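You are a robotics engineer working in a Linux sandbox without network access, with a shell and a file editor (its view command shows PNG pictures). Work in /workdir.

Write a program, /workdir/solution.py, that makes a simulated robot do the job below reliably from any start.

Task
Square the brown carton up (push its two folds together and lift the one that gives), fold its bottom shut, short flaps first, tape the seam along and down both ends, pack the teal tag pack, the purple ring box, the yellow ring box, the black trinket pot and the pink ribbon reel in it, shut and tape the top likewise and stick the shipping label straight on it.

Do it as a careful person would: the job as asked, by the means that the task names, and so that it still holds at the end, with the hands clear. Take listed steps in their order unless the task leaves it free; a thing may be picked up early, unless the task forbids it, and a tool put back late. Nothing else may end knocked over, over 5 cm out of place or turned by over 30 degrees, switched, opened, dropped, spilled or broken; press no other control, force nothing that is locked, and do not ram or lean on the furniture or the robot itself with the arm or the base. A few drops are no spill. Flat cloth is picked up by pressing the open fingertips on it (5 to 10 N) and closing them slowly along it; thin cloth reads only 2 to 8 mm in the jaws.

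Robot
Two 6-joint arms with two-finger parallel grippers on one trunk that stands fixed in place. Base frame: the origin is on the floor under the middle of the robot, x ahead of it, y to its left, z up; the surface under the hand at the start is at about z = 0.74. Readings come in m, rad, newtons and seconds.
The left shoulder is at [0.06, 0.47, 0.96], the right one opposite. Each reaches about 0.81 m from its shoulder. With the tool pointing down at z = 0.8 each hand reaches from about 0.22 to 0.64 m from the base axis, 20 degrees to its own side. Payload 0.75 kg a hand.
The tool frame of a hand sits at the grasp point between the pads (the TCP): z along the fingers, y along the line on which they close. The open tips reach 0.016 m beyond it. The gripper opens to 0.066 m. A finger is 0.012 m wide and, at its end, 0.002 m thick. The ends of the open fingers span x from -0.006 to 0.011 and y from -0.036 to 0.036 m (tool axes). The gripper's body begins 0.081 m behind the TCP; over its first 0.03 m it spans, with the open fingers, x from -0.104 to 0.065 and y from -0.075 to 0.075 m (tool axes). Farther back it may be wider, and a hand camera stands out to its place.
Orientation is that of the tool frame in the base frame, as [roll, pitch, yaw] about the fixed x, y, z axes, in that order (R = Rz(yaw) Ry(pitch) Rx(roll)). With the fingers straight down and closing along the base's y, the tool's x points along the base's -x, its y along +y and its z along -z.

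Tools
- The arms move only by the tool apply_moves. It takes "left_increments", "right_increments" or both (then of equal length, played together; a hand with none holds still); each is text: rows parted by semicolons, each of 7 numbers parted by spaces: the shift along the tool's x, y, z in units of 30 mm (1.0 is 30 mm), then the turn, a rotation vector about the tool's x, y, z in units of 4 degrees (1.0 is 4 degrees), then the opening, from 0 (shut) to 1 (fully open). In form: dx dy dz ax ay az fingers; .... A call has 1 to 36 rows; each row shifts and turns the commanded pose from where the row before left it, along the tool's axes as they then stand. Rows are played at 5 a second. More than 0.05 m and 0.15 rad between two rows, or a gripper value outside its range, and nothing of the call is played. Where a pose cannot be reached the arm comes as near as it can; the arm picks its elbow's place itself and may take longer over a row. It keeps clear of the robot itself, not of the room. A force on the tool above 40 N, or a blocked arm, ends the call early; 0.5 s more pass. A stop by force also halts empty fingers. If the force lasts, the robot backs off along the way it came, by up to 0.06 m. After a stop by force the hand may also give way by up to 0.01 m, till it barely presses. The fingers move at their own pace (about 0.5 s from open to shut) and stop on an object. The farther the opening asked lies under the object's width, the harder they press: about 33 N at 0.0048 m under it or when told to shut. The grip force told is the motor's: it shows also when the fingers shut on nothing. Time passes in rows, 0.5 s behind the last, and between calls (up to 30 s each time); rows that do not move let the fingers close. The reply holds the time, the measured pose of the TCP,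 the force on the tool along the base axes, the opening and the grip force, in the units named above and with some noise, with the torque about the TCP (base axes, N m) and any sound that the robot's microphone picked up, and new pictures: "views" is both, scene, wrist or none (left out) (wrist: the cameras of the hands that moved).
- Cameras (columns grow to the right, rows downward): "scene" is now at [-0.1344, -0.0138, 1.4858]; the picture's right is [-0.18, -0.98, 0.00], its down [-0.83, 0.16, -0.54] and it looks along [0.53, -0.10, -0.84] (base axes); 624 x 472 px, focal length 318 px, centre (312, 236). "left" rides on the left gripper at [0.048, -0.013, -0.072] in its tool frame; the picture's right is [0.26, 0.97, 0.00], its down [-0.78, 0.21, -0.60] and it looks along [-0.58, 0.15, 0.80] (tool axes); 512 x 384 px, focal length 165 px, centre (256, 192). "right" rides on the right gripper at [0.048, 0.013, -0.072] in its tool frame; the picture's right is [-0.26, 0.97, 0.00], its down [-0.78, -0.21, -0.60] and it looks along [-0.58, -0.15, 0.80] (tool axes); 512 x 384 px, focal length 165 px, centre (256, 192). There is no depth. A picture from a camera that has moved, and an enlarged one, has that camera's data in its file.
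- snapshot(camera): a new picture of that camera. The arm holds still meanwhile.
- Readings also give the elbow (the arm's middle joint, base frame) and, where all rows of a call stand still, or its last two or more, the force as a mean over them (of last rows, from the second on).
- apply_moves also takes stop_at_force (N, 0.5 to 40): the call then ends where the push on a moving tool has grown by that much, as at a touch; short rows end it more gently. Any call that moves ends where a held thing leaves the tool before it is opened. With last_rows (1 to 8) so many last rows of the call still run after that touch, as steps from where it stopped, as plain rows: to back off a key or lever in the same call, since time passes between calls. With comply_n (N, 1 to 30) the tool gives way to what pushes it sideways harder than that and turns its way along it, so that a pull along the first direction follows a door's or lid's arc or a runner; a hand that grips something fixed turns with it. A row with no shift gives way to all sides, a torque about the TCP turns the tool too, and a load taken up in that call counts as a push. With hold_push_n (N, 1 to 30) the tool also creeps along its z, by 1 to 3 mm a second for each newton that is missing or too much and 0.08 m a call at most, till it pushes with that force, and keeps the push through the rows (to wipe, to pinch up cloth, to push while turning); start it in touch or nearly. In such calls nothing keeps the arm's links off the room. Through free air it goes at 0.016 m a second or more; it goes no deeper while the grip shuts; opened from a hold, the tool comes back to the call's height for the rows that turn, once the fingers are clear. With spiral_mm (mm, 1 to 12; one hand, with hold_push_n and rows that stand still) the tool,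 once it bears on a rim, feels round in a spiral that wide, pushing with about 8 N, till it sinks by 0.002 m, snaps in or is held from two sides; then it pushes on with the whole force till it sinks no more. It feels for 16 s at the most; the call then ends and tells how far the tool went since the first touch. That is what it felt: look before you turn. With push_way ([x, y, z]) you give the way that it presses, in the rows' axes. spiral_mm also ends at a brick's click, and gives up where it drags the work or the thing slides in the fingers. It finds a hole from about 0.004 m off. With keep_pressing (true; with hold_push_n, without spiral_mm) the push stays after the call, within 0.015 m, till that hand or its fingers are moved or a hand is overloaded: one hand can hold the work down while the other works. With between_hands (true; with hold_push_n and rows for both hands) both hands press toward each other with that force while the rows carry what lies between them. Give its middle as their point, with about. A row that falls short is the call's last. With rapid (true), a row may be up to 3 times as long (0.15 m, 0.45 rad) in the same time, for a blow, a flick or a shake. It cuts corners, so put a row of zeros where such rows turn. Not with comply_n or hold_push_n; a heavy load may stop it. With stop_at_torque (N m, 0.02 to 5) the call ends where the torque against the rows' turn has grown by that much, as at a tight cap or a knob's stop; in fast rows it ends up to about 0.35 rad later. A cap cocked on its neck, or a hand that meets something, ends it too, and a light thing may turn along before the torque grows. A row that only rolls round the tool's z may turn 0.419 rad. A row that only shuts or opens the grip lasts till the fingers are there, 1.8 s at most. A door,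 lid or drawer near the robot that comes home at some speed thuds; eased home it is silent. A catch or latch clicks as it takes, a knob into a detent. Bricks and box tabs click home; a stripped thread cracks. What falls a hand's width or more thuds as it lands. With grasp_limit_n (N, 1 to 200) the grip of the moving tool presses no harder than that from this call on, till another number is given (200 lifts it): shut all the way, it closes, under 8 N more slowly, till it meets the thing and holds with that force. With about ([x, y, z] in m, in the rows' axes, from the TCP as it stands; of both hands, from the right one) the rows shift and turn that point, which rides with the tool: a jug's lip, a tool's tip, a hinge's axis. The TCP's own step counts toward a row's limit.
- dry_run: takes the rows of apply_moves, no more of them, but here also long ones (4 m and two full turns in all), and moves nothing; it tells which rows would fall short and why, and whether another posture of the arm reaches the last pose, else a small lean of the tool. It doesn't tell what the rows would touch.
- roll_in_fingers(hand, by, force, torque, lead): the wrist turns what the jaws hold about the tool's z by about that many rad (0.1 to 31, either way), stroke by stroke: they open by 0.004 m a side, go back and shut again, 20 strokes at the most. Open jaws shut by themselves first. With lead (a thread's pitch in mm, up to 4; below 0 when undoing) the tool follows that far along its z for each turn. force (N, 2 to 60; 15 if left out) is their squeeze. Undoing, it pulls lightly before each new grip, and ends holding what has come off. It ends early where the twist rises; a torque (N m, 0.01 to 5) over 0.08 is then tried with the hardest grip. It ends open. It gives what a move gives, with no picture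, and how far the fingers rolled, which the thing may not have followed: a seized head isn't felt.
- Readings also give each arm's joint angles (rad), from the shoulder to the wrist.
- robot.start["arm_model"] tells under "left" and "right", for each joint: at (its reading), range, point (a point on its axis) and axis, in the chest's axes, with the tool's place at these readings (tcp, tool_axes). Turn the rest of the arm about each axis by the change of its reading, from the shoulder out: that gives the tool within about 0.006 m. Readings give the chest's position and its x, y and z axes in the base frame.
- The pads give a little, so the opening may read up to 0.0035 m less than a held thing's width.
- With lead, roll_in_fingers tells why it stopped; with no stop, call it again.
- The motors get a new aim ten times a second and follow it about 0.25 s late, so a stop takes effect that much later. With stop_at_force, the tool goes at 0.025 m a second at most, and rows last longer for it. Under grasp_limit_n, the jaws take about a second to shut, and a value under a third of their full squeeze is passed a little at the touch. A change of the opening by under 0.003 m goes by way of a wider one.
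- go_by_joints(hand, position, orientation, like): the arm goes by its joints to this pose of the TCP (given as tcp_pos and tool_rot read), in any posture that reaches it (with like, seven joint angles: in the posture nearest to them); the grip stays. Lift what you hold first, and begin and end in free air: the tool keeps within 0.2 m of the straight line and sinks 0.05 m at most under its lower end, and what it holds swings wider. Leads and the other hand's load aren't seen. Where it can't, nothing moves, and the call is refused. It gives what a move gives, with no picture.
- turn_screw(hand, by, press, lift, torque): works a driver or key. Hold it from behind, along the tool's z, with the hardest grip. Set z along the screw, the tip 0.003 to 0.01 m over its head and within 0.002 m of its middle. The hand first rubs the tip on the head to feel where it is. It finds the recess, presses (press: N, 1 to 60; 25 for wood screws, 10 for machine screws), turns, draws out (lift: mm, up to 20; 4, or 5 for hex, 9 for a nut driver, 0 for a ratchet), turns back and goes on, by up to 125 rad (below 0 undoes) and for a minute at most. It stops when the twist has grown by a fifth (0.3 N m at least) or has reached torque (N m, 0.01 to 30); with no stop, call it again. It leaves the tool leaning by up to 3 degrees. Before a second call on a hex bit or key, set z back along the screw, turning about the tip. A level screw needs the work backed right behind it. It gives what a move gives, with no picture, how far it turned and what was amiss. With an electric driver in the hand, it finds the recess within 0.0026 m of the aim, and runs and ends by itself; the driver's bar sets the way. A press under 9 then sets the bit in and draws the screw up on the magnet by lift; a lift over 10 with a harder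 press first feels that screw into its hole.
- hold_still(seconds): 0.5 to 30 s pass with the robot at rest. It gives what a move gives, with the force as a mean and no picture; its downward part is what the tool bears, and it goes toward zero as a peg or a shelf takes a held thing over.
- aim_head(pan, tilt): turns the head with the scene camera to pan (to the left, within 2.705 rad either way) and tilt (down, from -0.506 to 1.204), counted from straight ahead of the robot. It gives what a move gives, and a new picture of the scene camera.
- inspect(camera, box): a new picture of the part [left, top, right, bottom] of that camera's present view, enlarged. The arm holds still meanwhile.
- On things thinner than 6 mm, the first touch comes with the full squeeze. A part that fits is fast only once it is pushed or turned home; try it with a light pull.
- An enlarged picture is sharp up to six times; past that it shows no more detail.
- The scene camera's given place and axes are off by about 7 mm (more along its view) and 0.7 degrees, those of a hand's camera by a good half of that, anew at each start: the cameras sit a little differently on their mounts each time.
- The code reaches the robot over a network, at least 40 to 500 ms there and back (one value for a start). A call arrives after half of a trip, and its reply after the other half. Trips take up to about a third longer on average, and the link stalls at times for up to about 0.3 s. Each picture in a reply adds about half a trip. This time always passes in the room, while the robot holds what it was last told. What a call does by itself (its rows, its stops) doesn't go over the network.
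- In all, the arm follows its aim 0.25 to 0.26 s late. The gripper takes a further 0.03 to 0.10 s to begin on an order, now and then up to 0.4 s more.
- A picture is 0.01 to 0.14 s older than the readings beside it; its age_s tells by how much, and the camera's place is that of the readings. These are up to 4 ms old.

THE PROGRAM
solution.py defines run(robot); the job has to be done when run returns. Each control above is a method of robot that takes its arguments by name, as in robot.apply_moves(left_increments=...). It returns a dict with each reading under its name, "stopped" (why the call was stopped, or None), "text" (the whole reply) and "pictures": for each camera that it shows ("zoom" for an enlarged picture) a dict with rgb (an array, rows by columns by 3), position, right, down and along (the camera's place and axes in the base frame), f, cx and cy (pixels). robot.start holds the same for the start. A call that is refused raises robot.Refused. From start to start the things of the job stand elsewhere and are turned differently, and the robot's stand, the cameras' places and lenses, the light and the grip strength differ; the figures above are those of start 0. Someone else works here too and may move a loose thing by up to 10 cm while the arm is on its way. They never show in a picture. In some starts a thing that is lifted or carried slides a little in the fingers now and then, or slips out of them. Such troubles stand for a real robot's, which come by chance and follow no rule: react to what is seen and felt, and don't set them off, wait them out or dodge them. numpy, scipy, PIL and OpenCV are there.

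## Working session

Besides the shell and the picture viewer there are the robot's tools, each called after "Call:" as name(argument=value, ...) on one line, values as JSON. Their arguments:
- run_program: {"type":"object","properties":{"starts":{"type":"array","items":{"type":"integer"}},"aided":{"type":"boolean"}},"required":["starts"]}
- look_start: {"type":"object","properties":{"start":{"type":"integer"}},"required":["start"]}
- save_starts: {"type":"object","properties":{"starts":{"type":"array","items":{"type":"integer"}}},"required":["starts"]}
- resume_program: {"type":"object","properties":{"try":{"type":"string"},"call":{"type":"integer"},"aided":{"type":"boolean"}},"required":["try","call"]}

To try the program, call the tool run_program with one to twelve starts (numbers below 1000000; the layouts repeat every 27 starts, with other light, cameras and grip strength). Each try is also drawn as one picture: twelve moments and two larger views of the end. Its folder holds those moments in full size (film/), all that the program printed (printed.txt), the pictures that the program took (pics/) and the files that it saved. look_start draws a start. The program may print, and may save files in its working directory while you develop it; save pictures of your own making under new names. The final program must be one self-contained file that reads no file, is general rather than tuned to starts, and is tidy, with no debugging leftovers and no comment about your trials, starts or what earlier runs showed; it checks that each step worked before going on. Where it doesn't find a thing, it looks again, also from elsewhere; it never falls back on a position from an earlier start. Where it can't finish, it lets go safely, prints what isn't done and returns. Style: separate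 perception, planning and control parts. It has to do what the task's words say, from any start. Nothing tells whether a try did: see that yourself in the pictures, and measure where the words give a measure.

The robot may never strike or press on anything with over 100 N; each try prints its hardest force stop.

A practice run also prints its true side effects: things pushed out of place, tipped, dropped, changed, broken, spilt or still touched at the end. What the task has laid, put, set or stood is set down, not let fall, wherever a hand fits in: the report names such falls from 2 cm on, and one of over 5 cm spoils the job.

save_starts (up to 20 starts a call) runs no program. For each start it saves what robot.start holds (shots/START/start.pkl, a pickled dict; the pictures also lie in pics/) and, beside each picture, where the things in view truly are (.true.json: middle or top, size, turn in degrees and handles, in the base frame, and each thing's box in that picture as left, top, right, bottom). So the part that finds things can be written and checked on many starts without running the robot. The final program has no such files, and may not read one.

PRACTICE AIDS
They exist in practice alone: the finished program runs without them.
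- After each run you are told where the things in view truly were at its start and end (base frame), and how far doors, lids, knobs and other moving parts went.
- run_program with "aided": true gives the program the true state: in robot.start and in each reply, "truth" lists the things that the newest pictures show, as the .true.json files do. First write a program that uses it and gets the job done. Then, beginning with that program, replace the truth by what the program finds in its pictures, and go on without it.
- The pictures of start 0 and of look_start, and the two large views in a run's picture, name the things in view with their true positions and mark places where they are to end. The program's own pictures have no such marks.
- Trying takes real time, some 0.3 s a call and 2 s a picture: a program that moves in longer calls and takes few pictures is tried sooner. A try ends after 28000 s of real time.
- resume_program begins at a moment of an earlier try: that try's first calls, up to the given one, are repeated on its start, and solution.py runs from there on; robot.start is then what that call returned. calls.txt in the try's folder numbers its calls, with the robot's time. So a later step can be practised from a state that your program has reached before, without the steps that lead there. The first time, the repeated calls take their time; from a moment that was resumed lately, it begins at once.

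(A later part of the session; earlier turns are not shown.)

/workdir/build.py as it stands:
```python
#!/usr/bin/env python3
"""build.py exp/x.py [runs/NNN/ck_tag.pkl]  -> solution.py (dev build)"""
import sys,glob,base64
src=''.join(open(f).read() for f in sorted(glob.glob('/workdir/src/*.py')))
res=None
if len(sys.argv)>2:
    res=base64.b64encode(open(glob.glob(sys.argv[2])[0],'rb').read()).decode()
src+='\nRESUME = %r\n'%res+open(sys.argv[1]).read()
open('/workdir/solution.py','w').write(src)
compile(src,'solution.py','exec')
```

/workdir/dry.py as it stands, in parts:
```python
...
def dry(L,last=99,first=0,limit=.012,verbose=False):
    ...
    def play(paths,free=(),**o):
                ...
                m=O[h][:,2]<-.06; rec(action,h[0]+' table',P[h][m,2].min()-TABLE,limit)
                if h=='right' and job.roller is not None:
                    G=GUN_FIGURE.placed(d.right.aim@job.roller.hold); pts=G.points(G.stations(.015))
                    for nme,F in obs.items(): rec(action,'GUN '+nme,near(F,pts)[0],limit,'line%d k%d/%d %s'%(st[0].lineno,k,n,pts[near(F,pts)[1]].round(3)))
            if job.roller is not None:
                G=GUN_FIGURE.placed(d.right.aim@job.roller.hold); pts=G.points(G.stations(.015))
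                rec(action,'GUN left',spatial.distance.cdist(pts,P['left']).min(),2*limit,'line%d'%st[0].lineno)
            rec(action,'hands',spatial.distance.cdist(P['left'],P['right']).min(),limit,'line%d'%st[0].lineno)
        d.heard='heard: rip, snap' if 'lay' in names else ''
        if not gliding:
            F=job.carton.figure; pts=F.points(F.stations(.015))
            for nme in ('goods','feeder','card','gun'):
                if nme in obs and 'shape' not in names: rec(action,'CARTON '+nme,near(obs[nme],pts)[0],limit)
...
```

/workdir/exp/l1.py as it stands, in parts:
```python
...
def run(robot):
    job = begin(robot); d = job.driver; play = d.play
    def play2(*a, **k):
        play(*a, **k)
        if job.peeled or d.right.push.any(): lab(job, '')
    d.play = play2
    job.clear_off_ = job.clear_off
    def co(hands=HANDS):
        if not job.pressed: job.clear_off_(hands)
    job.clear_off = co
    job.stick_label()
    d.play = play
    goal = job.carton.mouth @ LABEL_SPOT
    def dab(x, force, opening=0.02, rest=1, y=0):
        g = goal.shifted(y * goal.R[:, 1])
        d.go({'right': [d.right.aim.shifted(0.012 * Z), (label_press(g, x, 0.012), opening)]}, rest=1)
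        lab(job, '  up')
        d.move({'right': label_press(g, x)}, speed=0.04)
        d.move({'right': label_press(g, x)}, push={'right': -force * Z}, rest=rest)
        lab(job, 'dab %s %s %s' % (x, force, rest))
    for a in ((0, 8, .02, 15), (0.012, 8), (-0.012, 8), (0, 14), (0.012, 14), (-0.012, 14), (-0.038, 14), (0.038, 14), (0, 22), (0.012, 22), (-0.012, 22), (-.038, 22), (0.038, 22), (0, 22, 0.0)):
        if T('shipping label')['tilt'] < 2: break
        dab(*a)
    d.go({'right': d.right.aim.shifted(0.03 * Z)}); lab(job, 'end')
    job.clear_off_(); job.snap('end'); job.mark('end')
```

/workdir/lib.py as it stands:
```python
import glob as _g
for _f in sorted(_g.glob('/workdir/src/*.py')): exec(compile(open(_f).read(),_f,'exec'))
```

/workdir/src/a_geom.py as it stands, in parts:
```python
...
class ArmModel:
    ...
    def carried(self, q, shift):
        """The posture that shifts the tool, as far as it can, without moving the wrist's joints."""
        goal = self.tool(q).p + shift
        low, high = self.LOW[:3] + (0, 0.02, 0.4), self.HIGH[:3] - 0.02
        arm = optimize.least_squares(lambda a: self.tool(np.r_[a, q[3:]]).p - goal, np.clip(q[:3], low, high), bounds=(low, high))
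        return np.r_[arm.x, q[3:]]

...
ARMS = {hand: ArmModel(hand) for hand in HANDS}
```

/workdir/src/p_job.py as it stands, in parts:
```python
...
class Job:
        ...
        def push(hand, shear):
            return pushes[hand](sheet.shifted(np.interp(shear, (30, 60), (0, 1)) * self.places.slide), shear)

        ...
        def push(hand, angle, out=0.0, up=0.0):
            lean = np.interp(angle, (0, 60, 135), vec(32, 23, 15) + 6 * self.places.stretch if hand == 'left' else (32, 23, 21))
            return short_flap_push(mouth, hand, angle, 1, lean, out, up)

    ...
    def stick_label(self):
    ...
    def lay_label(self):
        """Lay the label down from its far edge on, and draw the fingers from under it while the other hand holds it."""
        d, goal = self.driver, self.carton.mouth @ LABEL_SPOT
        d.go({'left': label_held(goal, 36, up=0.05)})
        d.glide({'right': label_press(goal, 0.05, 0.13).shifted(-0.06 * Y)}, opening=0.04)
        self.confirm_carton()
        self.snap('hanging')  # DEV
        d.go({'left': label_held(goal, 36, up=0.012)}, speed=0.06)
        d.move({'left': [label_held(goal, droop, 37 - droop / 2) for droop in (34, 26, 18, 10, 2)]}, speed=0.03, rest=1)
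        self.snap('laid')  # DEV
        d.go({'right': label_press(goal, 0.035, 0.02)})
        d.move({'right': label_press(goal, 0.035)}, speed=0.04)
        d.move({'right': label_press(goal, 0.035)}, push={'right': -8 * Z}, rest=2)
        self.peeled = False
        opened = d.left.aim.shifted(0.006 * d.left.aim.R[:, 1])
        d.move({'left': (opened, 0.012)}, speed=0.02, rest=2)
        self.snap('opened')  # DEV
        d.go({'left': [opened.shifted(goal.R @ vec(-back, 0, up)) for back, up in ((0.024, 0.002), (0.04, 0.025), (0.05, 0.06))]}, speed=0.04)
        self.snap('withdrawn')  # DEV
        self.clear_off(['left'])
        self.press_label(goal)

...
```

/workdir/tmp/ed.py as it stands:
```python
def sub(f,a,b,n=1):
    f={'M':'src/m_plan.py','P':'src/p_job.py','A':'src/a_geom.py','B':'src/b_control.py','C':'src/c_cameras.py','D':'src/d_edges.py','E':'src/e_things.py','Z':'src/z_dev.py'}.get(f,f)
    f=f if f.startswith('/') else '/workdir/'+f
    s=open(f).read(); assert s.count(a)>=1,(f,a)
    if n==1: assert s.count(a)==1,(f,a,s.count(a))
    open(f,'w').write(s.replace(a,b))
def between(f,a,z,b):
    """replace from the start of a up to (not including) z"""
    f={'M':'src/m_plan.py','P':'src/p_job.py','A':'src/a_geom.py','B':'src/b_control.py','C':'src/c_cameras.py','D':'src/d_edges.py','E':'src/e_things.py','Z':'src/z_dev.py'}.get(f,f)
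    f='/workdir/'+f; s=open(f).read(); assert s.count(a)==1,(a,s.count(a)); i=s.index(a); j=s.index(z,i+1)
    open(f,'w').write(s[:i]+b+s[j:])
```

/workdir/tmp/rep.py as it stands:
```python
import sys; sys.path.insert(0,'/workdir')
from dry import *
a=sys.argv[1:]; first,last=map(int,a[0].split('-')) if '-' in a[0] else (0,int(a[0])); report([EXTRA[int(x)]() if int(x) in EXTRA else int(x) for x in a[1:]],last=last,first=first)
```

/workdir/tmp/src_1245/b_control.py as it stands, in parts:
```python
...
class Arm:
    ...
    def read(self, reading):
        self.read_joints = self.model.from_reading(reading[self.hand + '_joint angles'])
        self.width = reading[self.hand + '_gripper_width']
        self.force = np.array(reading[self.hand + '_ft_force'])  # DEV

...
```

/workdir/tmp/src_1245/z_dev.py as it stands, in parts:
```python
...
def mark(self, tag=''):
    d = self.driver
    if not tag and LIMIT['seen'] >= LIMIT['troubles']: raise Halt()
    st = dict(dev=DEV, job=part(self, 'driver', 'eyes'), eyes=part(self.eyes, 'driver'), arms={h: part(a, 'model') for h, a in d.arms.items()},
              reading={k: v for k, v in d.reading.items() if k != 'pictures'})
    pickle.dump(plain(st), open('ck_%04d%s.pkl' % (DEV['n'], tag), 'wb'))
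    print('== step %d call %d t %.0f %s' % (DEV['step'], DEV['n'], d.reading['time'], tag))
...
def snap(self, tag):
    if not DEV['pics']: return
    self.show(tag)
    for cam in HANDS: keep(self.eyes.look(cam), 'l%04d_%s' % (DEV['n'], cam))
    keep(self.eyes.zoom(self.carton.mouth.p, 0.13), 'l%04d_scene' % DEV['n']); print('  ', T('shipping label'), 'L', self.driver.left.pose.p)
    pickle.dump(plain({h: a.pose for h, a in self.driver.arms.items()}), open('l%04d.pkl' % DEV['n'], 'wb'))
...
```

```bash
cd /workdir && python3 - <<'EOF'
s=open('dry.py').read()
s=s.replace("        d.heard='heard: rip, snap'","        if 'wedge_short_flaps' in names and d.right.push.any(): d.right.read_joints=ARMS['right'].carried(d.right.posture,-0.003*Z)\n        d.heard='heard: rip, snap'")
open('dry.py','w').write(s)
EOF
nproc; (nohup python3 tmp/rep.py 99 0 1 2 3 4 5 6 7 8 9 10 11 12 13 14 15 16 17 18 19 20 21 22 23 24 25 26 > tmp/h1.txt 2>&1 &) ; grep -h wedged runs/086_start*/log.txt | cut -c1-120; ls runs | tail -5; cat runs/087_start7/printed.txt | cut -c1-200 | head -60
```

```text
2
  [wedged] r e[-1. -4. -9.] F[0. 1. 2.] w46.9 bw=93 fbf=-35 bbf=-54 rbf=98 lbf=101 rw=87 lw=87
  [wedged] r e[-0. -2. -1.] F[-4. -1. 14.] w37.2 bw=92 ftf=-56 btf=-51 bbf=90 ltf=88 rtf=72 rbf=90 fbf=90
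  [wedged] r e[-3. -3. -8.] F[ 0. -0.  3.] w44.8 bw=93 ftf=-23 bbf=90 btf=-57 ltf=101 rtf=89 lbf=90 fbf=90
  [wedged] r e[-2. -2. -9.] F[1. 0. 2.] w38.3 bw=92 fbf=-36 bbf=-52 rbf=95 lbf=92 rw=88 lw=88
  [wedged] r e[ -1.  -5. -10.] F[1. 0. 1.] w45.5 bw=92 fbf=-35 bbf=-57 rbf=98 lbf=99 rw=88 lw=88
  [wedged] r e[-5. -3. -7.] F[-1. -1.  4.] w43.0 bw=92 ftf=-55 bbf=90 btf=-51 ltf=103 rtf=80 lbf=90 fbf=90
  [wedged] r e[ -2.  -2. -10.] F[1. 1. 2.] w46.3 bw=93 fbf=-36 rbf=97 bbf=-54 lbf=103 rw=87 lw=87
  [wedged] r e[-2. -5. -8.] F[0. 1. 1.] w46.9 bw=92 fbf=-37 bbf=-51 rbf=98 lbf=100 rw=88 lw=88
  [wedged] r e[-3. -4. -7.] F[-1.  2.  3.] w46.0 bw=92 ftf=-54 bbf=90 btf=-50 ltf=103 rtf=88 lbf=90 fbf=90
  [wedged] r e[ -2.  -4. -11.] F[1. 0. 3.] w45.0 bw=92 fbf=-37 bbf=-53 rbf=100 lbf=98 rw=88 lw=88
  [wedged] r e[-3. -4. -8.] F[0. 1. 2.] w44.5 bw=92 ftf=-54 bbf=90 btf=-53 ltf=102 rtf=89 lbf=90 fbf=90
  [wedged] r e[ -3.  -2. -10.] F[-1. -0.  1.] w46.6 bw=92 fbf=-35 rbf=99 bbf=-54 lbf=101 rw=88 lw=88
  [wedged] r e[-4. -2. -7.] F[0. 0. 2.] w44.6 bw=92 bbf=90 ftf=-55 btf=-51 ltf=101 rtf=90 fbf=90 lbf=90
  [wedged] r e[ -0.  -5. -11.] F[2. 1. 1.] w43.9 bw=92 fbf=-36 bbf=-55 rbf=99 lbf=99 rw=88 lw=88
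  [wedged] r e[-3. -4. -7.] F[2. 0. 4.] w45.0 bw=92 ftf=-52 bbf=90 btf=-54 ltf=100 rtf=90 lbf=90 fbf=90
  [wedged] r e[ -1.  -4. -12.] F[-1. -1.  4.] w39.8 bw=93 fbf=-36 bbf=-54 rbf=96 lbf=97 rw=87 lw=87
  [wedged] r e[-2. -3. -9.] F[1. 1. 2.] w45.5 bw=93 fbf=-37 bbf=-53 rbf=96 lbf=100 rw=87 lw=87
  [wedged] r e[-2. -4. -7.] F[2. 1. 2.] w44.2 bw=92 ftf=-56 bbf=90 btf=-53 ltf=99 rtf=89 fbf=90 rbf=90
  [wedged] r e[ -2.  -5. -12.] F[0. 1. 2.] w44.4 bw=93 fbf=-37 bbf=-52 rbf=96 lbf=102 rw=87 lw=87
  [wedged] r e[ -5.  -1. -11.] F[-0.  1.  2.] w44.8 bw=92 fbf=-35 bbf=-54 rbf=100 lbf=98 rw=88 lw=88
  [wedged] r e[-2. -2. -4.] F[-0.  0.  3.] w43.6 bw=92 ftf=-55 btf=-52 bbf=90 ltf=98 rtf=85 lbf=90 fbf=90
  [wedged] r e[-1. -3. -5.] F[2. 1. 4.] w37.1 bw=92 fbf=-36 bbf=-53 rbf=89 lbf=90 rw=88 lw=88
  [wedged] r e[-3. -2. -8.] F[-1.  1.  4.] w43.0 bw=92 ftf=-55 bbf=90 btf=-51 ltf=99 rtf=91 fbf=90 lbf=90
086_start23
086_start24
086_start25
086_start26
087_start7
605  ([0.551, 0.197, 0.909], -89.0, 34, [0.879, 0.938]) box [0.392, -0.023, 0.787] R [0. 0. 0.] [ 222. -512. 1031.] 
607  ([0.396, -0.072, 0.912], -94.0, 36, [0.882, 0.942]) box [0.392, -0.023, 0.787] R [0. 0. 0.] [ 222. -512. 1031.] 
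608  ([0.397, -0.072, 0.913], -94.0, 34, [0.883, 0.942]) box [0.392, -0.023, 0.787] R [-4. -4. -1.] [ 440. -133.  980.] 
613  ([0.398, -0.071, 0.876], -94.0, 35, [0.846, 0.905]) box [0.392, -0.023, 0.787] R [-3. -4. -1.] [ 440. -133.  980.] 
614  ([0.393, -0.071, 0.848], -93.0, 5, [0.835, 0.862]) box [0.392, -0.023, 0.787] R [-3. -3.  0.] [ 441. -132.  980.] 
618  ([0.393, -0.072, 0.848], -93.0, 5, [0.835, 0.862]) box [0.392, -0.023, 0.787] R [-4. -5.  0.] [428. -77. 870.] 
619  ([0.393, -0.072, 0.848], -93.0, 5, [0.835, 0.862]) box [0.392, -0.024, 0.787] R [0. 1. 2.] [428. -77. 854.] 
620  ([0.393, -0.072, 0.848], -93.0, 7, [0.835, 0.862]) box [0.392, -0.024, 0.787] R [ 1.  1. 10.] [427. -77. 853.] 
621  ([0.393, -0.072, 0.848], -93.0, 4, [0.835, 0.861]) box [0.392, -0.023, 0.787] R [0. 0. 9.] [427. -77. 852.] 
625  ([0.389, -0.071, 0.836], -93.0, 4, [0.835, 0.838]) box [0.392, -0.023, 0.787] R [ 1.  0. 10.] [427. -77. 852.] 
629  ([0.389, -0.072, 0.836], -93.0, 4, [0.835, 0.838]) box [0.392, -0.023, 0.787] R [ 0.  1. 10.] [427. -77. 852.] 
631  ([0.389, -0.072, 0.836], -93.0, 4, [0.835, 0.838]) box [0.392, -0.023, 0.787] R [-0.  0. 10.] [427. -77. 852.] 
634  ([0.389, -0.071, 0.835], -93.0, 0, [0.834, 0.836]) box [0.392, -0.023, 0.787] R [2. 0. 9.] [438. -77. 852.] 
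637  ([0.389, -0.072, 0.835], -93.0, 0, [0.834, 0.836]) box [0.392, -0.024, 0.787] R [-2. -2.  8.] [415. -78. 852.] 
640  ([0.389, -0.072, 0.835], -93.0, 0, [0.834, 0.836]) box [0.392, -0.024, 0.787] R [ 1.  2. 10.] [394. -75. 852.] 
643  ([0.389, -0.072, 0.835], -93.0, 0, [0.834, 0.836]) box [0.392, -0.024, 0.787] R [-1. -2.  9.] [368. -74. 852.] 
646  ([0.389, -0.072, 0.835], -93.0, 0, [0.834, 0.836]) box [0.392, -0.024, 0.787] R [1. 1. 7.] [345. -71. 852.] 
652  ([0.389, -0.072, 0.835], -93.0, 0, [0.835, 0.836]) box [0.391, -0.024, 0.787] R [-0.  0.  8.] [346. -71. 852.] 
655  ([0.389, -0.072, 0.835], -93.0, 0, [0.835, 0.836]) box [0.391, -0.024, 0.787] R [-2. -4. 10.] [368. -72. 853.] 
658  ([0.389, -0.072, 0.835], -93.0, 0, [0.835, 0.836]) box [0.391, -0.024, 0.787] R [ 1. -0.  9.] [390. -71. 853.] 
661  ([0.388, -0.072, 0.835], -93.0, 0, [0.835, 0.836]) box [0.391, -0.024, 0.787] R [ 0.  1. 12.] [414. -74. 853.] 
664  ([0.388, -0.072, 0.835], -93.0, 0, [0.835, 0.836]) box [0.391, -0.024, 0.787] R [ 0. -1. 10.] [435. -73. 852.] 
669 end ([0.388, -0.072, 0.835], -93.0, 0, [0.835, 0.836]) box [0.391, -0.024, 0.787] R [-0.  1. -2.] [434. -74. 898.] 
Traceback (most recent call last):
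  File "solution.py", line 2792, in run
    job.clear_off_(); job.snap('end'); job.mark('end')
                                       ~~~~~~~~^^^^^^^
  File "solution.py", line 2639, in mark
    pickle.dump(plain(st), open('ck_%04d%s.pkl' % (DEV['n'], tag), 'wb'))
    ~~~~~~~~~~~^^^^^^^^^^^^^^^^^^^^^^^^^^^^^^^^^^^^^^^^^^^^^^^^^^^^^^^^^^
_pickle.PicklingError: Can't pickle <class '<run_path>.Job'>: import of module '<run_path>' failed
```

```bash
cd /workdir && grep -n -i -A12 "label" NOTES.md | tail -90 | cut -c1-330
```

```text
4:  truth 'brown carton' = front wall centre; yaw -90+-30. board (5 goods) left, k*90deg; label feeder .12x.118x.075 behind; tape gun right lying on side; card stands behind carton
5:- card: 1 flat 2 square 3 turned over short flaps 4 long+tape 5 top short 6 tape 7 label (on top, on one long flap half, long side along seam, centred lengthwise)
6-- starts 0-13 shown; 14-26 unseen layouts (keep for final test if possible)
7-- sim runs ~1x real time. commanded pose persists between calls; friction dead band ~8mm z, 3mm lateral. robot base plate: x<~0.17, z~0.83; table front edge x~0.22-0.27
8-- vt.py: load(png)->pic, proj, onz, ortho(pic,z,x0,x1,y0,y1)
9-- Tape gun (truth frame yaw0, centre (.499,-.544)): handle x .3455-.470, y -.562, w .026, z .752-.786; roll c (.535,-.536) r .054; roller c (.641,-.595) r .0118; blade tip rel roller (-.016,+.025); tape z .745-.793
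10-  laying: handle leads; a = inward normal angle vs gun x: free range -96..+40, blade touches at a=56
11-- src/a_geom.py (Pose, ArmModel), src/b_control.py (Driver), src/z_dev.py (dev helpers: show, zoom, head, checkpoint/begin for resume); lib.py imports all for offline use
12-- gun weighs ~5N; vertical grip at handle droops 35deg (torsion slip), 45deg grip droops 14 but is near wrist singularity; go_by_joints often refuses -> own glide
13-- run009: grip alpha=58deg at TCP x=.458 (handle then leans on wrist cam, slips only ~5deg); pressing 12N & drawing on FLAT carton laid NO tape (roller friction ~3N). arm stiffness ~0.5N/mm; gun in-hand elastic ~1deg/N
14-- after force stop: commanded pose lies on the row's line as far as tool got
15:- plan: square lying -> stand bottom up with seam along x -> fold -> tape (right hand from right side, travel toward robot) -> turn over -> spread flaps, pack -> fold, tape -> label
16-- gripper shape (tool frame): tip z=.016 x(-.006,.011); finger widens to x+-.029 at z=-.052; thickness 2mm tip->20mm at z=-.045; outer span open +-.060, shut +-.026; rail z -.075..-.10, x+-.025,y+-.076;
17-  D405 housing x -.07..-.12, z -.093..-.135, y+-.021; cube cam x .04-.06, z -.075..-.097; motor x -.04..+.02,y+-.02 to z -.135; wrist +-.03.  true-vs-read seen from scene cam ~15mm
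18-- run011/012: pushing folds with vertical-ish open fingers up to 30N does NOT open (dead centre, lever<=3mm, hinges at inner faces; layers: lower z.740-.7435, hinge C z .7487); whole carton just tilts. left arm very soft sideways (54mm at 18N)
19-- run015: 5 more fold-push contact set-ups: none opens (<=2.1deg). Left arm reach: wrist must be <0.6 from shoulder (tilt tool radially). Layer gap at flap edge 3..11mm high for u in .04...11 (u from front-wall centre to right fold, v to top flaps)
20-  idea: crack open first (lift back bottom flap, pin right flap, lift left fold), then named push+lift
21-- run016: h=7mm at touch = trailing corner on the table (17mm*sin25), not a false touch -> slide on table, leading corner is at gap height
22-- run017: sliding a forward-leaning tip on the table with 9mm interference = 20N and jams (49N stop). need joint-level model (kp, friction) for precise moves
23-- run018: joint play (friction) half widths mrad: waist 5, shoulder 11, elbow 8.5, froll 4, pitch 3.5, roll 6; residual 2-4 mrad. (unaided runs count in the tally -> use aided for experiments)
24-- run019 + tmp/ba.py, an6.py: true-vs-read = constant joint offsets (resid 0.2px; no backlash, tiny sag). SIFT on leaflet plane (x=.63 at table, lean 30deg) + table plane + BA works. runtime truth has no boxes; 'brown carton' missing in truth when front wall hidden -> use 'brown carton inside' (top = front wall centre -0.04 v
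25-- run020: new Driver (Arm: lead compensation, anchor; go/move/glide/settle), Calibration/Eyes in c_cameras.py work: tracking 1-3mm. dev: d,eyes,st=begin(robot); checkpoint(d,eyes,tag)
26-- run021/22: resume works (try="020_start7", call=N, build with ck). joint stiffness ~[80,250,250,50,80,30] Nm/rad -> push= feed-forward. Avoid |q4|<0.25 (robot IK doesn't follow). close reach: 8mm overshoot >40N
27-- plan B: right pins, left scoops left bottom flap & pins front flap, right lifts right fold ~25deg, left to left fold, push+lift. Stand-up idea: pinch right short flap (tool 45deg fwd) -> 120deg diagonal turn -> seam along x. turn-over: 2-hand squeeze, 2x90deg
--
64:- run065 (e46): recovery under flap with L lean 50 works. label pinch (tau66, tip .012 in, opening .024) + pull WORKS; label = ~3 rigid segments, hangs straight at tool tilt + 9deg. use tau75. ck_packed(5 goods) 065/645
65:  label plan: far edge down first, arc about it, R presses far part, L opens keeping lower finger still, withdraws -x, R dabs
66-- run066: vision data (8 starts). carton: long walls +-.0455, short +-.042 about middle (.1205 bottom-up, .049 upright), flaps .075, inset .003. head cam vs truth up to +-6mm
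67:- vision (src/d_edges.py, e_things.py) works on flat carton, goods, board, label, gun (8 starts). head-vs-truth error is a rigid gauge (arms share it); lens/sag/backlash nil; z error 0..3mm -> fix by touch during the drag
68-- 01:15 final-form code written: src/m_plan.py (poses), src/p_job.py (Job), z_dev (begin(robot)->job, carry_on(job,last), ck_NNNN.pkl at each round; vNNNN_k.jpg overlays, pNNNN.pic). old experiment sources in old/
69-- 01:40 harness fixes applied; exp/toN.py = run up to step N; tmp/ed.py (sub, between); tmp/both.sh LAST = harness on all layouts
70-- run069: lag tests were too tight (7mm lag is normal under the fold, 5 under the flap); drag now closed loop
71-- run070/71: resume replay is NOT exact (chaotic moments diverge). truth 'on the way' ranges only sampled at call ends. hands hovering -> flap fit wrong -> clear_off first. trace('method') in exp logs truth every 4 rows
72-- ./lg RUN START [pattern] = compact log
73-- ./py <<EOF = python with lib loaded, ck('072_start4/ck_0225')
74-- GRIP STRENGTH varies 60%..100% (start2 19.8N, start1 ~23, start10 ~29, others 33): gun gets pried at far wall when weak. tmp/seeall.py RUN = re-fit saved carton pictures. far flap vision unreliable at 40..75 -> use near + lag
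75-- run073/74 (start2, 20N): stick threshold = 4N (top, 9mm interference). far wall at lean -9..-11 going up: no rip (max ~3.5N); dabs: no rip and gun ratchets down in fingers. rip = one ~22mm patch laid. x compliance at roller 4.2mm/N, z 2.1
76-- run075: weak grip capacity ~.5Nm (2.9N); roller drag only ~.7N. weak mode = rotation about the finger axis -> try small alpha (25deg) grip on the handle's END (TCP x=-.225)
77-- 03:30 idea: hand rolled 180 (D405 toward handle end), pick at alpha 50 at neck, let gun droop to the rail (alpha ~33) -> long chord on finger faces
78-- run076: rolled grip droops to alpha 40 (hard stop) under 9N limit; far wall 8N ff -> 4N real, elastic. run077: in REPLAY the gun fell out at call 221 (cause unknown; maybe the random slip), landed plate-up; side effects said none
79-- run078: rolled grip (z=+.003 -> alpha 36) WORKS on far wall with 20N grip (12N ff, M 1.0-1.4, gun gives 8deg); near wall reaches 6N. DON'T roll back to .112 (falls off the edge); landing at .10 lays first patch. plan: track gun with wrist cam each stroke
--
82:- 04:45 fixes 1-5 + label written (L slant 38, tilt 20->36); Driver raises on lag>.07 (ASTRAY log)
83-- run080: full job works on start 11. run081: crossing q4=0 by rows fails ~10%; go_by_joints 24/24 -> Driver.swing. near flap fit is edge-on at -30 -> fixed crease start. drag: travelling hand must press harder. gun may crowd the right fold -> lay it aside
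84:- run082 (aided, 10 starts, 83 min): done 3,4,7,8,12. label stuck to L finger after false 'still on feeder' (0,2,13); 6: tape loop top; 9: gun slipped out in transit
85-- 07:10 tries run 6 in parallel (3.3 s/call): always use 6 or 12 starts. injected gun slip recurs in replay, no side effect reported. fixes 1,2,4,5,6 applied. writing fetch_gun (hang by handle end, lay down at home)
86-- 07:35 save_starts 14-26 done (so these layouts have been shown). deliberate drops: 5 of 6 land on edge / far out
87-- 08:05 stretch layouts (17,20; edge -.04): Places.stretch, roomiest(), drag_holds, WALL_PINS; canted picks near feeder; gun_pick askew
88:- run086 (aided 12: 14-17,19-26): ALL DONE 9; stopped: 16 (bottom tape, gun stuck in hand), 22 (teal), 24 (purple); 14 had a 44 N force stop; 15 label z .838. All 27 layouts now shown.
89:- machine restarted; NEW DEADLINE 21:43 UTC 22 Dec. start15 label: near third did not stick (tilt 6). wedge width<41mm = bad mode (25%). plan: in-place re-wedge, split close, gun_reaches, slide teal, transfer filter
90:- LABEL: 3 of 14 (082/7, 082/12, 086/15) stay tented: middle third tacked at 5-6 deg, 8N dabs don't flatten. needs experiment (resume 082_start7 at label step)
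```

```bash
cd /workdir && for r in 082_start7 082_start12 086_start15 086_start14 086_start17 086_start19 086_start20; do echo == $r; grep -E "shipping label|^\s+\[(hanging|laid|opened|withdrawn|pressed)" runs/$r/log.txt | sed -E "s/'name': 'shipping label', //; s/'size[^]]*\], //; s/ \| r e.*//; s/'handles[^]]*\]+,? ?//" | cut -c1-220 | paste - - | cut -c1-260; done
```

```text
== 082_start7
  [hanging] r e[-0. -1. -5.] F[ 3.  5. -1.] w2.6 bw=140 lbf=-12 lw=40	   {'centre': [0.661, 0.194, 0.822], 'yaw': -89.0, 'tilt': 0, 'foot_top_z': [0.815, 0.828]}
  [hanging] l e[-1. -1. -2.] F[-2.  3.  1.] w0.1	   {'centre': [0.394, -0.072, 0.912], 'yaw': -94.0, 'tilt': 35, 'foot_top_z': [0.882, 0.941]} L [ 0.3443 -0.0609  0.9403]
  [laid] l e[ 0. -0. -0.] F[-1.  3.  1.] w0.1	   {'centre': [0.392, -0.072, 0.848], 'yaw': -93.0, 'tilt': 4, 'foot_top_z': [0.835, 0.862]} L [ 0.3373 -0.0603  0.8615]
  [opened] l e[ 1. -1. -0.] F[ 0. -2. -2.] w12.0	   {'centre': [0.393, -0.072, 0.849], 'yaw': -93.0, 'tilt': 5, 'foot_top_z': [0.835, 0.863]} L [ 0.342  -0.0613  0.8664]
  [withdrawn] l e[-0.  0. -0.] F[ 0. -2. -1.] w12.0	   {'centre': [0.389, -0.072, 0.837], 'yaw': -93.0, 'tilt': 5, 'foot_top_z': [0.835, 0.84]} L [ 0.2902 -0.0564  0.9258]
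  [pressed] l e[-1. -2. -2.] F[ 1. -0.  1.] w12.0	   {'centre': [0.388, -0.073, 0.837], 'yaw': -93.0, 'tilt': 5, 'foot_top_z': [0.835, 0.84]} L [0.2242 0.5069 1.0318]
  [pressed] l e[-2. -1. -3.] F[ 0. -0.  0.] w12.0	   {'centre': [0.388, -0.073, 0.837], 'yaw': -93.0, 'tilt': 5, 'foot_top_z': [0.835, 0.84]} L [0.2237 0.5074 1.0312]
== 082_start12
  [hanging] r e[-0. -3. -5.] F[ 4.  4. -0.] w2.6 bw=142 lbf=-21 lw=38	   {'centre': [0.608, 0.096, 0.822], 'yaw': -105.0, 'tilt': 0, 'foot_top_z': [0.815, 0.828]}
  [hanging] l e[-0. -0. -0.] F[-1.  4.  1.] w0.5	   {'centre': [0.389, -0.059, 0.914], 'yaw': -93.0, 'tilt': 35, 'foot_top_z': [0.885, 0.944]} L [ 0.3388 -0.0508  0.9432]
  [laid] l e[ 0.  1. -1.] F[-3.  4.  2.] w0.5	   {'centre': [0.387, -0.058, 0.848], 'yaw': -92.0, 'tilt': 3, 'foot_top_z': [0.835, 0.862]} L [ 0.3316 -0.0497  0.8611]
  [opened] l e[ 1.  1. -2.] F[-1. -1. -3.] w12.1	   {'centre': [0.387, -0.058, 0.848], 'yaw': -92.0, 'tilt': 6, 'foot_top_z': [0.835, 0.861]} L [ 0.3354 -0.0494  0.865 ]
  [withdrawn] l e[ 0.  0. -1.] F[ 0. -0. -3.] w12.1	   {'centre': [0.384, -0.058, 0.837], 'yaw': -92.0, 'tilt': 6, 'foot_top_z': [0.835, 0.84]} L [ 0.2856 -0.0469  0.9246]
  [pressed] l e[-1. -1. -3.] F[ 0.  1. -0.] w12.1	   {'centre': [0.384, -0.059, 0.837], 'yaw': -92.0, 'tilt': 6, 'foot_top_z': [0.835, 0.84]} L [0.2248 0.5087 1.0303]
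  [pressed] l e[-2. -1. -3.] F[ 0. -0.  0.] w12.1	   {'centre': [0.383, -0.059, 0.837], 'yaw': -92.0, 'tilt': 6, 'foot_top_z': [0.835, 0.84]} L [0.2245 0.5094 1.03  ]
== 086_start15
  [hanging] r e[-3. -1. -4.] F[ 4.  4. -0.] w2.8 bw=137 lbf=-14 lw=43	   {'centre': [0.645, 0.087, 0.822], 'yaw': -90.0, 'tilt': 0, 'foot_top_z': [0.815, 0.829]}
  [hanging] l e[ 0. -1.  1.] F[-1.  4.  0.] w0.1	   {'centre': [0.392, -0.069, 0.916], 'yaw': -97.0, 'tilt': 34, 'foot_top_z': [0.887, 0.945]} L [ 0.3507 -0.0587  0.9453]
  [laid] l e[ 0. -1. -0.] F[-3.  3.  1.] w0.1	   {'centre': [0.388, -0.068, 0.849], 'yaw': -96.0, 'tilt': 5, 'foot_top_z': [0.835, 0.863]} L [ 0.342  -0.0571  0.8618]
  [opened] l e[ 1.  0. -2.] F[-0.  1. -3.] w12.1	   {'centre': [0.388, -0.068, 0.848], 'yaw': -96.0, 'tilt': 6, 'foot_top_z': [0.835, 0.862]} L [ 0.346  -0.056   0.8646]
  [withdrawn] l e[-0.  0. -0.] F[ 2. -4. -3.] w12.1	   {'centre': [0.385, -0.068, 0.837], 'yaw': -96.0, 'tilt': 6, 'foot_top_z': [0.835, 0.84]} L [ 0.2951 -0.0501  0.9262]
  [pressed] l e[-4. -2. -3.] F[1. 0. 1.] w12.1	   {'centre': [0.385, -0.068, 0.838], 'yaw': -96.0, 'tilt': 6, 'foot_top_z': [0.835, 0.841]} L [0.2208 0.5068 1.0305]
  [pressed] l e[-4. -2. -3.] F[ 1. -1. -0.] w12.1	   {'centre': [0.385, -0.068, 0.838], 'yaw': -96.0, 'tilt': 6, 'foot_top_z': [0.835, 0.841]} L [0.2203 0.5066 1.0302]
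== 086_start14
  [hanging] r e[-1. -1. -3.] F[ 4.  5. -1.] w2.5 bw=142 lbf=-13 lw=38	   {'centre': [0.619, 0.087, 0.822], 'yaw': -90.0, 'tilt': 1, 'foot_top_z': [0.815, 0.829]}
  [hanging] l e[ 0. -1.  1.] F[-0.  2.  0.] w0.1	   {'centre': [0.389, -0.063, 0.917], 'yaw': -94.0, 'tilt': 35, 'foot_top_z': [0.888, 0.947]} L [ 0.3434 -0.0526  0.9458]
  [laid] l e[-1. -0. -0.] F[-2.  3.  2.] w0.1	   {'centre': [0.384, -0.062, 0.849], 'yaw': -94.0, 'tilt': 4, 'foot_top_z': [0.835, 0.863]} L [ 0.3329 -0.0509  0.8618]
  [opened] l e[ 0. -0. -2.] F[-0.  0. -3.] w11.9	   {'centre': [0.385, -0.062, 0.849], 'yaw': -94.0, 'tilt': 5, 'foot_top_z': [0.835, 0.864]} L [ 0.3376 -0.0511  0.865 ]
  [withdrawn] l e[ 0. -0.  0.] F[ 1. -1. -1.] w11.9	   {'centre': [0.381, -0.061, 0.837], 'yaw': -94.0, 'tilt': 5, 'foot_top_z': [0.834, 0.839]} L [ 0.2881 -0.0476  0.9271]
  [pressed] l e[-2. -1. -2.] F[1. 1. 0.] w11.9	   {'centre': [0.38, -0.062, 0.835], 'yaw': -94.0, 'tilt': 0, 'foot_top_z': [0.834, 0.836]} L [0.2228 0.5089 1.0314]
  [pressed] l e[-3. -1. -3.] F[ 1.  0. -0.] w11.9	   {'centre': [0.38, -0.062, 0.835], 'yaw': -94.0, 'tilt': 0, 'foot_top_z': [0.834, 0.836]} L [0.222  0.5093 1.0308]
== 086_start17
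  [hanging] r e[-1. -2. -4.] F[ 1. -0.  0.] w3.0 bw=140 lbf=-21 lw=40	   {'centre': [0.611, 0.048, 0.822], 'yaw': -71.0, 'tilt': 0, 'foot_top_z': [0.815, 0.83]}
  [hanging] l e[-0. -1.  1.] F[-1.  4.  2.] w0.4	   {'centre': [0.387, -0.112, 0.919], 'yaw': -93.0, 'tilt': 35, 'foot_top_z': [0.888, 0.949]} L [ 0.3413 -0.0991  0.9462]
  [laid] l e[ 1.  1. -1.] F[-3.  5.  1.] w0.4	   {'centre': [0.385, -0.108, 0.848], 'yaw': -93.0, 'tilt': 2, 'foot_top_z': [0.834, 0.862]} L [ 0.3341 -0.0948  0.861 ]
  [opened] l e[-1.  1. -4.] F[-1.  1. -3.] w12.2	   {'centre': [0.385, -0.108, 0.846], 'yaw': -93.0, 'tilt': 1, 'foot_top_z': [0.834, 0.858]} L [ 0.3359 -0.0954  0.8629]
  [withdrawn] l e[ 1.  1. -2.] F[-0.  0. -3.] w12.2	   {'centre': [0.382, -0.108, 0.835], 'yaw': -93.0, 'tilt': 1, 'foot_top_z': [0.834, 0.836]} L [ 0.2884 -0.0915  0.9231]
  [pressed] l e[-2. -1. -3.] F[ 1. -0.  0.] w12.2	   {'centre': [0.381, -0.108, 0.835], 'yaw': -93.0, 'tilt': 0, 'foot_top_z': [0.834, 0.835]} L [0.2225 0.5116 1.0293]
  [pressed] l e[-3. -1. -4.] F[ 1.  0. -0.] w12.2	   {'centre': [0.381, -0.108, 0.835], 'yaw': -93.0, 'tilt': 0, 'foot_top_z': [0.834, 0.835]} L [0.2219 0.5117 1.029 ]
== 086_start19
  [hanging] r e[-1. -2. -5.] F[ 3.  4. -2.] w2.6 bw=142 rw=38 lbf=-10	   {'centre': [0.616, 0.188, 0.822], 'yaw': -70.0, 'tilt': 0, 'foot_top_z': [0.815, 0.83]}
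  [hanging] l e[-0. -2.  1.] F[-2.  4.  0.] w0.1	   {'centre': [0.386, -0.07, 0.917], 'yaw': -96.0, 'tilt': 34, 'foot_top_z': [0.886, 0.947]} L [ 0.3412 -0.0552  0.9451]
  [laid] l e[ 1.  1. -1.] F[-1.  3.  2.] w0.1	   {'centre': [0.383, -0.064, 0.849], 'yaw': -96.0, 'tilt': 3, 'foot_top_z': [0.835, 0.863]} L [ 0.3336 -0.0496  0.8609]
  [opened] l e[ 1.  1. -3.] F[-1.  1. -3.] w12.4	   {'centre': [0.384, -0.064, 0.847], 'yaw': -95.0, 'tilt': 5, 'foot_top_z': [0.835, 0.859]} L [ 0.3365 -0.05    0.8635]
  [withdrawn] l e[-0.  1. -1.] F[ 1. -1. -2.] w12.4	   {'centre': [0.381, -0.064, 0.836], 'yaw': -95.0, 'tilt': 5, 'foot_top_z': [0.835, 0.838]} L [ 0.2858 -0.0445  0.9247]
  [pressed] l e[-3. -1. -3.] F[ 2. -0.  0.] w12.4	   {'centre': [0.38, -0.066, 0.835], 'yaw': -96.0, 'tilt': 0, 'foot_top_z': [0.834, 0.835]} L [0.2209 0.5093 1.0306]
  [pressed] l e[-3. -1. -3.] F[ 0. -0. -1.] w12.4	   {'centre': [0.379, -0.066, 0.835], 'yaw': -95.0, 'tilt': 0, 'foot_top_z': [0.834, 0.835]} L [0.2207 0.5096 1.0309]
== 086_start20
  [hanging] r e[-2. -1. -5.] F[ 0. -1.  0.] w2.3 bw=140 lbf=-21 lw=40	   {'centre': [0.59, 0.022, 0.822], 'yaw': -64.0, 'tilt': 0, 'foot_top_z': [0.815, 0.828]}
  [hanging] l e[-2.  1. -1.] F[ 1. -5. -2.] w0.2	   {'centre': [0.386, -0.104, 0.915], 'yaw': -92.0, 'tilt': 34, 'foot_top_z': [0.885, 0.945]} L [ 0.3352 -0.0953  0.9433]
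  [laid] l e[ 1. -1.  0.] F[-2.  6.  1.] w0.2	   {'centre': [0.387, -0.107, 0.849], 'yaw': -92.0, 'tilt': 5, 'foot_top_z': [0.834, 0.864]} L [ 0.3313 -0.0978  0.8621]
  [opened] l e[ 1. -0. -3.] F[-1. -0. -2.] w12.6	   {'centre': [0.387, -0.108, 0.847], 'yaw': -92.0, 'tilt': 6, 'foot_top_z': [0.834, 0.86]} L [ 0.3351 -0.0976  0.8634]
  [withdrawn] l e[ 1.  0. -1.] F[ 0.  0. -3.] w12.6	   {'centre': [0.384, -0.108, 0.837], 'yaw': -92.0, 'tilt': 6, 'foot_top_z': [0.834, 0.84]} L [ 0.2867 -0.0956  0.9247]
  [pressed] l e[-2. -1. -4.] F[ 1. -0.  0.] w12.6	   {'centre': [0.383, -0.108, 0.835], 'yaw': -92.0, 'tilt': 0, 'foot_top_z': [0.834, 0.836]} L [0.222  0.5119 1.0279]
  [pressed] l e[-3. -1. -5.] F[0. 0. 0.] w12.6	   {'centre': [0.383, -0.108, 0.835], 'yaw': -92.0, 'tilt': 0, 'foot_top_z': [0.834, 0.836]} L [0.2216 0.5118 1.0273]
```

```bash
cd /workdir && python3 - <<'EOF'
import sys; sys.path.insert(0,'tmp')
from ed import *
sub('P',"for droop in (34, 26, 18, 10, 2)]}","for droop in (34, 26, 18, 10, 2, -3)]}")
s=open('exp/l1.py').read().replace("; job.snap('end'); job.mark('end')","; job.snap('end')")
s=s.replace("    job.stick_label()","    DEV['pics'] = False\n    job.stick_label()\n    DEV['pics'] = True")
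open('exp/l1.py','w').write(s)
EOF
./build.py exp/l1.py runs/082_start7/ck_0591.pkl
```

```text
(no output)
```

Call:
resume_program(try="082_start7", call=591, aided=true)

```text
start 7: the program ran to its end; ended at 1406 s after 64 calls; force stops 0; side effects: none; picture: runs/088_start7/film.png
truly, at the start (base frame, m): brown carton middle [0.419, -0.052, 0.742], turned -85.0 degrees; teal tag pack middle [0.54, 0.212, 0.76], turned -90.0 degrees; brown carton inside top [0.379, -0.055, 0.818], turned -85.0 degrees; purple ring box middle [0.369, 0.262, 0.768], turned -90.0 degrees; yellow ring box middle [0.369, 0.162, 0.768], turned -90.0 degrees; black trinket pot middle [0.456, 0.262, 0.771], turned -90.0 degrees; pink ribbon reel middle [0.456, 0.162, 0.761], turned -90.0 degrees; shipping label middle [0.66, 0.194, 0.815], turned -89.0 degrees; brown carton left bottom flap middle [0.336, -0.023, 0.748], turned to 0.0 degrees (shut 90.0, open 0.0); brown carton front bottom flap middle [0.335, -0.058, 0.742], turned to 0.0 degrees (shut 90.0, open 0.0); black work board middle [0.454, 0.212, 0.744], turned -90.0 degrees; brown carton left wall middle [0.416, -0.017, 0.748], turned to 2.0 degrees (shut 90.0, open 0.0); brown carton back bottom flap middle [0.347, -0.208, 0.751], turned to 0.0 degrees (shut 90.0, open 0.0); brown carton back wall middle [0.431, -0.201, 0.751], turned to 178.0 degrees (shut 90.0, open 0.0); brown carton left top flap middle [0.496, -0.01, 0.748], turned to 0.0 degrees (shut 90.0, open 0.0); brown carton front top flap middle [0.502, -0.045, 0.742], turned to 0.0 degrees (shut 90.0, open 0.0)
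truly, at the end (base frame, m): brown carton middle [0.392, -0.026, 0.787], turned -4.0 degrees; shipping label middle [0.389, -0.073, 0.835], turned -93.0 degrees; brown carton back wall middle [0.387, -0.179, 0.787], turned to 92.1 degrees (shut 90.0, open 0.0); red tape gun middle [0.551, -0.418, 0.769], turned -1.0 degrees; brown carton back top flap middle [0.39, -0.141, 0.833], turned to 89.8 degrees (shut 90.0, open 0.0)
truly, parts that move: brown carton left bottom flap turns from 90 (shut) to 0 (open) degrees: 0 at the start, 0 to 0 on the way, 0 at the end; brown carton front bottom flap turns from 90 (shut) to 0 (open) degrees: 0 at the start, 0 to 90 on the way, 90 at the end; brown carton left wall turns from 90 (shut) to 0 (open) degrees: 2 at the start, 2 to 87.9 on the way, 87.9 at the end; brown carton back bottom flap turns from 90 (shut) to 0 (open) degrees: 0 at the start, 0 to 0 on the way, 0 at the end; brown carton back wall turns from 90 (shut) to 0 (open) degrees: 178 at the start, 92.1 to 178 on the way, 92.1 at the end; brown carton left top flap turns from 90 (shut) to 0 (open) degrees: 0 at the start, 0 to 90 on the way, 89.9 at the end; brown carton front top flap turns from 90 (shut) to 0 (open) degrees: 0 at the start, 0 to 90.3 on the way, 90.2 at the end; brown carton right top flap turns from 90 (shut) to 0 (open) degrees: 90 at the start, 89.9 to 90 on the way, 89.9 at the end
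787] R [0. 0. 0.] [ 222. -512. 1031.] 
608  ([0.395, -0.072, 0.912], -94.0, 35, [0.883, 0.942]) box [0.392, -0.023, 0.787] R [-4. -4. -1.] [ 439. -134.  979.] 
610  ([0.399, -0.07, 0.877], -94.0, 36, [0.847, 0.907]) box [0.392, -0.023, 0.787] R [-4. -4. -2.] [ 440. -133.  979.] 
611  ([0.394, -0.072, 0.847], -94.0, 0, [0.834, 0.859]) box [0.393, -0.024, 0.787] R [-3. -2. -1.] [ 441. -133.  980.] 
612  ([0.394, -0.072, 0.847], -94.0, 0, [0.834, 0.859]) box [0.393, -0.025, 0.787] R [-3. -5.  0.] [428. -76. 870.] 
613  ([0.394, -0.073, 0.847], -94.0, 0, [0.835, 0.859]) box [0.393, -0.025, 0.787] R [1. 0. 2.] [428. -76. 854.] 
614  ([0.394, -0.072, 0.847], -94.0, 0, [0.834, 0.859]) box [0.393, -0.025, 0.787] R [ 2.  3. 12.] [427. -77. 852.] 
615  ([0.393, -0.072, 0.845], -94.0, 0, [0.834, 0.856]) box [0.393, -0.025, 0.787] R [ 2.  2. 13.] [427. -76. 853.] 
616  ([0.39, -0.072, 0.835], -94.0, 0, [0.834, 0.836]) box [0.393, -0.025, 0.787] R [ 2.  1. 13.] [427. -76. 853.] 
617  ([0.39, -0.072, 0.835], -94.0, 0, [0.834, 0.836]) box [0.393, -0.025, 0.787] R [ 1.  2. 12.] [427. -77. 852.] 
619  ([0.39, -0.072, 0.835], -94.0, 0, [0.834, 0.836]) box [0.393, -0.025, 0.787] R [ 0. -1.  9.] [427. -76. 853.] 
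622  ([0.39, -0.072, 0.835], -94.0, 0, [0.834, 0.836]) box [0.393, -0.025, 0.787] R [ 1. -2. 10.] [438. -77. 852.] 
625  ([0.39, -0.072, 0.835], -94.0, 0, [0.834, 0.836]) box [0.393, -0.025, 0.787] R [-0. -2. 10.] [414. -76. 852.] 
628  ([0.39, -0.072, 0.835], -94.0, 0, [0.834, 0.836]) box [0.393, -0.025, 0.787] R [ 2.  4. 11.] [394. -75. 853.] 
631  ([0.389, -0.073, 0.835], -94.0, 0, [0.834, 0.836]) box [0.393, -0.025, 0.787] R [ 1. -1.  7.] [369. -73. 852.] 
634  ([0.389, -0.073, 0.835], -94.0, 0, [0.834, 0.836]) box [0.393, -0.025, 0.787] R [ 0. -1.  8.] [345. -70. 853.] 
637  ([0.389, -0.073, 0.835], -94.0, 0, [0.834, 0.836]) box [0.393, -0.025, 0.787] R [ 1. -1.  7.] [347. -70. 853.] 
640  ([0.389, -0.073, 0.835], -94.0, 0, [0.835, 0.836]) box [0.393, -0.025, 0.787] R [ 0. -2.  8.] [368. -71. 852.] 
643  ([0.389, -0.073, 0.835], -94.0, 0, [0.835, 0.836]) box [0.393, -0.025, 0.787] R [ 1. -0.  9.] [390. -71. 852.] 
646  ([0.389, -0.073, 0.835], -93.0, 0, [0.835, 0.836]) box [0.393, -0.025, 0.787] R [-3. -2. 10.] [414. -74. 853.] 
649  ([0.389, -0.073, 0.835], -93.0, 0, [0.835, 0.836]) box [0.393, -0.025, 0.787] R [-0.  0.  9.] [436. -74. 852.] 
651 end ([0.389, -0.073, 0.835], -93.0, 0, [0.835, 0.836]) box [0.392, -0.026, 0.787] R [ 1. -0. -2.] [436. -75. 899.]
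```

```bash
cd /workdir && sed -i 's/for droop in (34, 26, 18, 10, 2, -3)\]/for droop in (34, 26, 18, 10, 2.8)]/' solution.py && grep -c "10, 2.8" solution.py
```

```text
1
```

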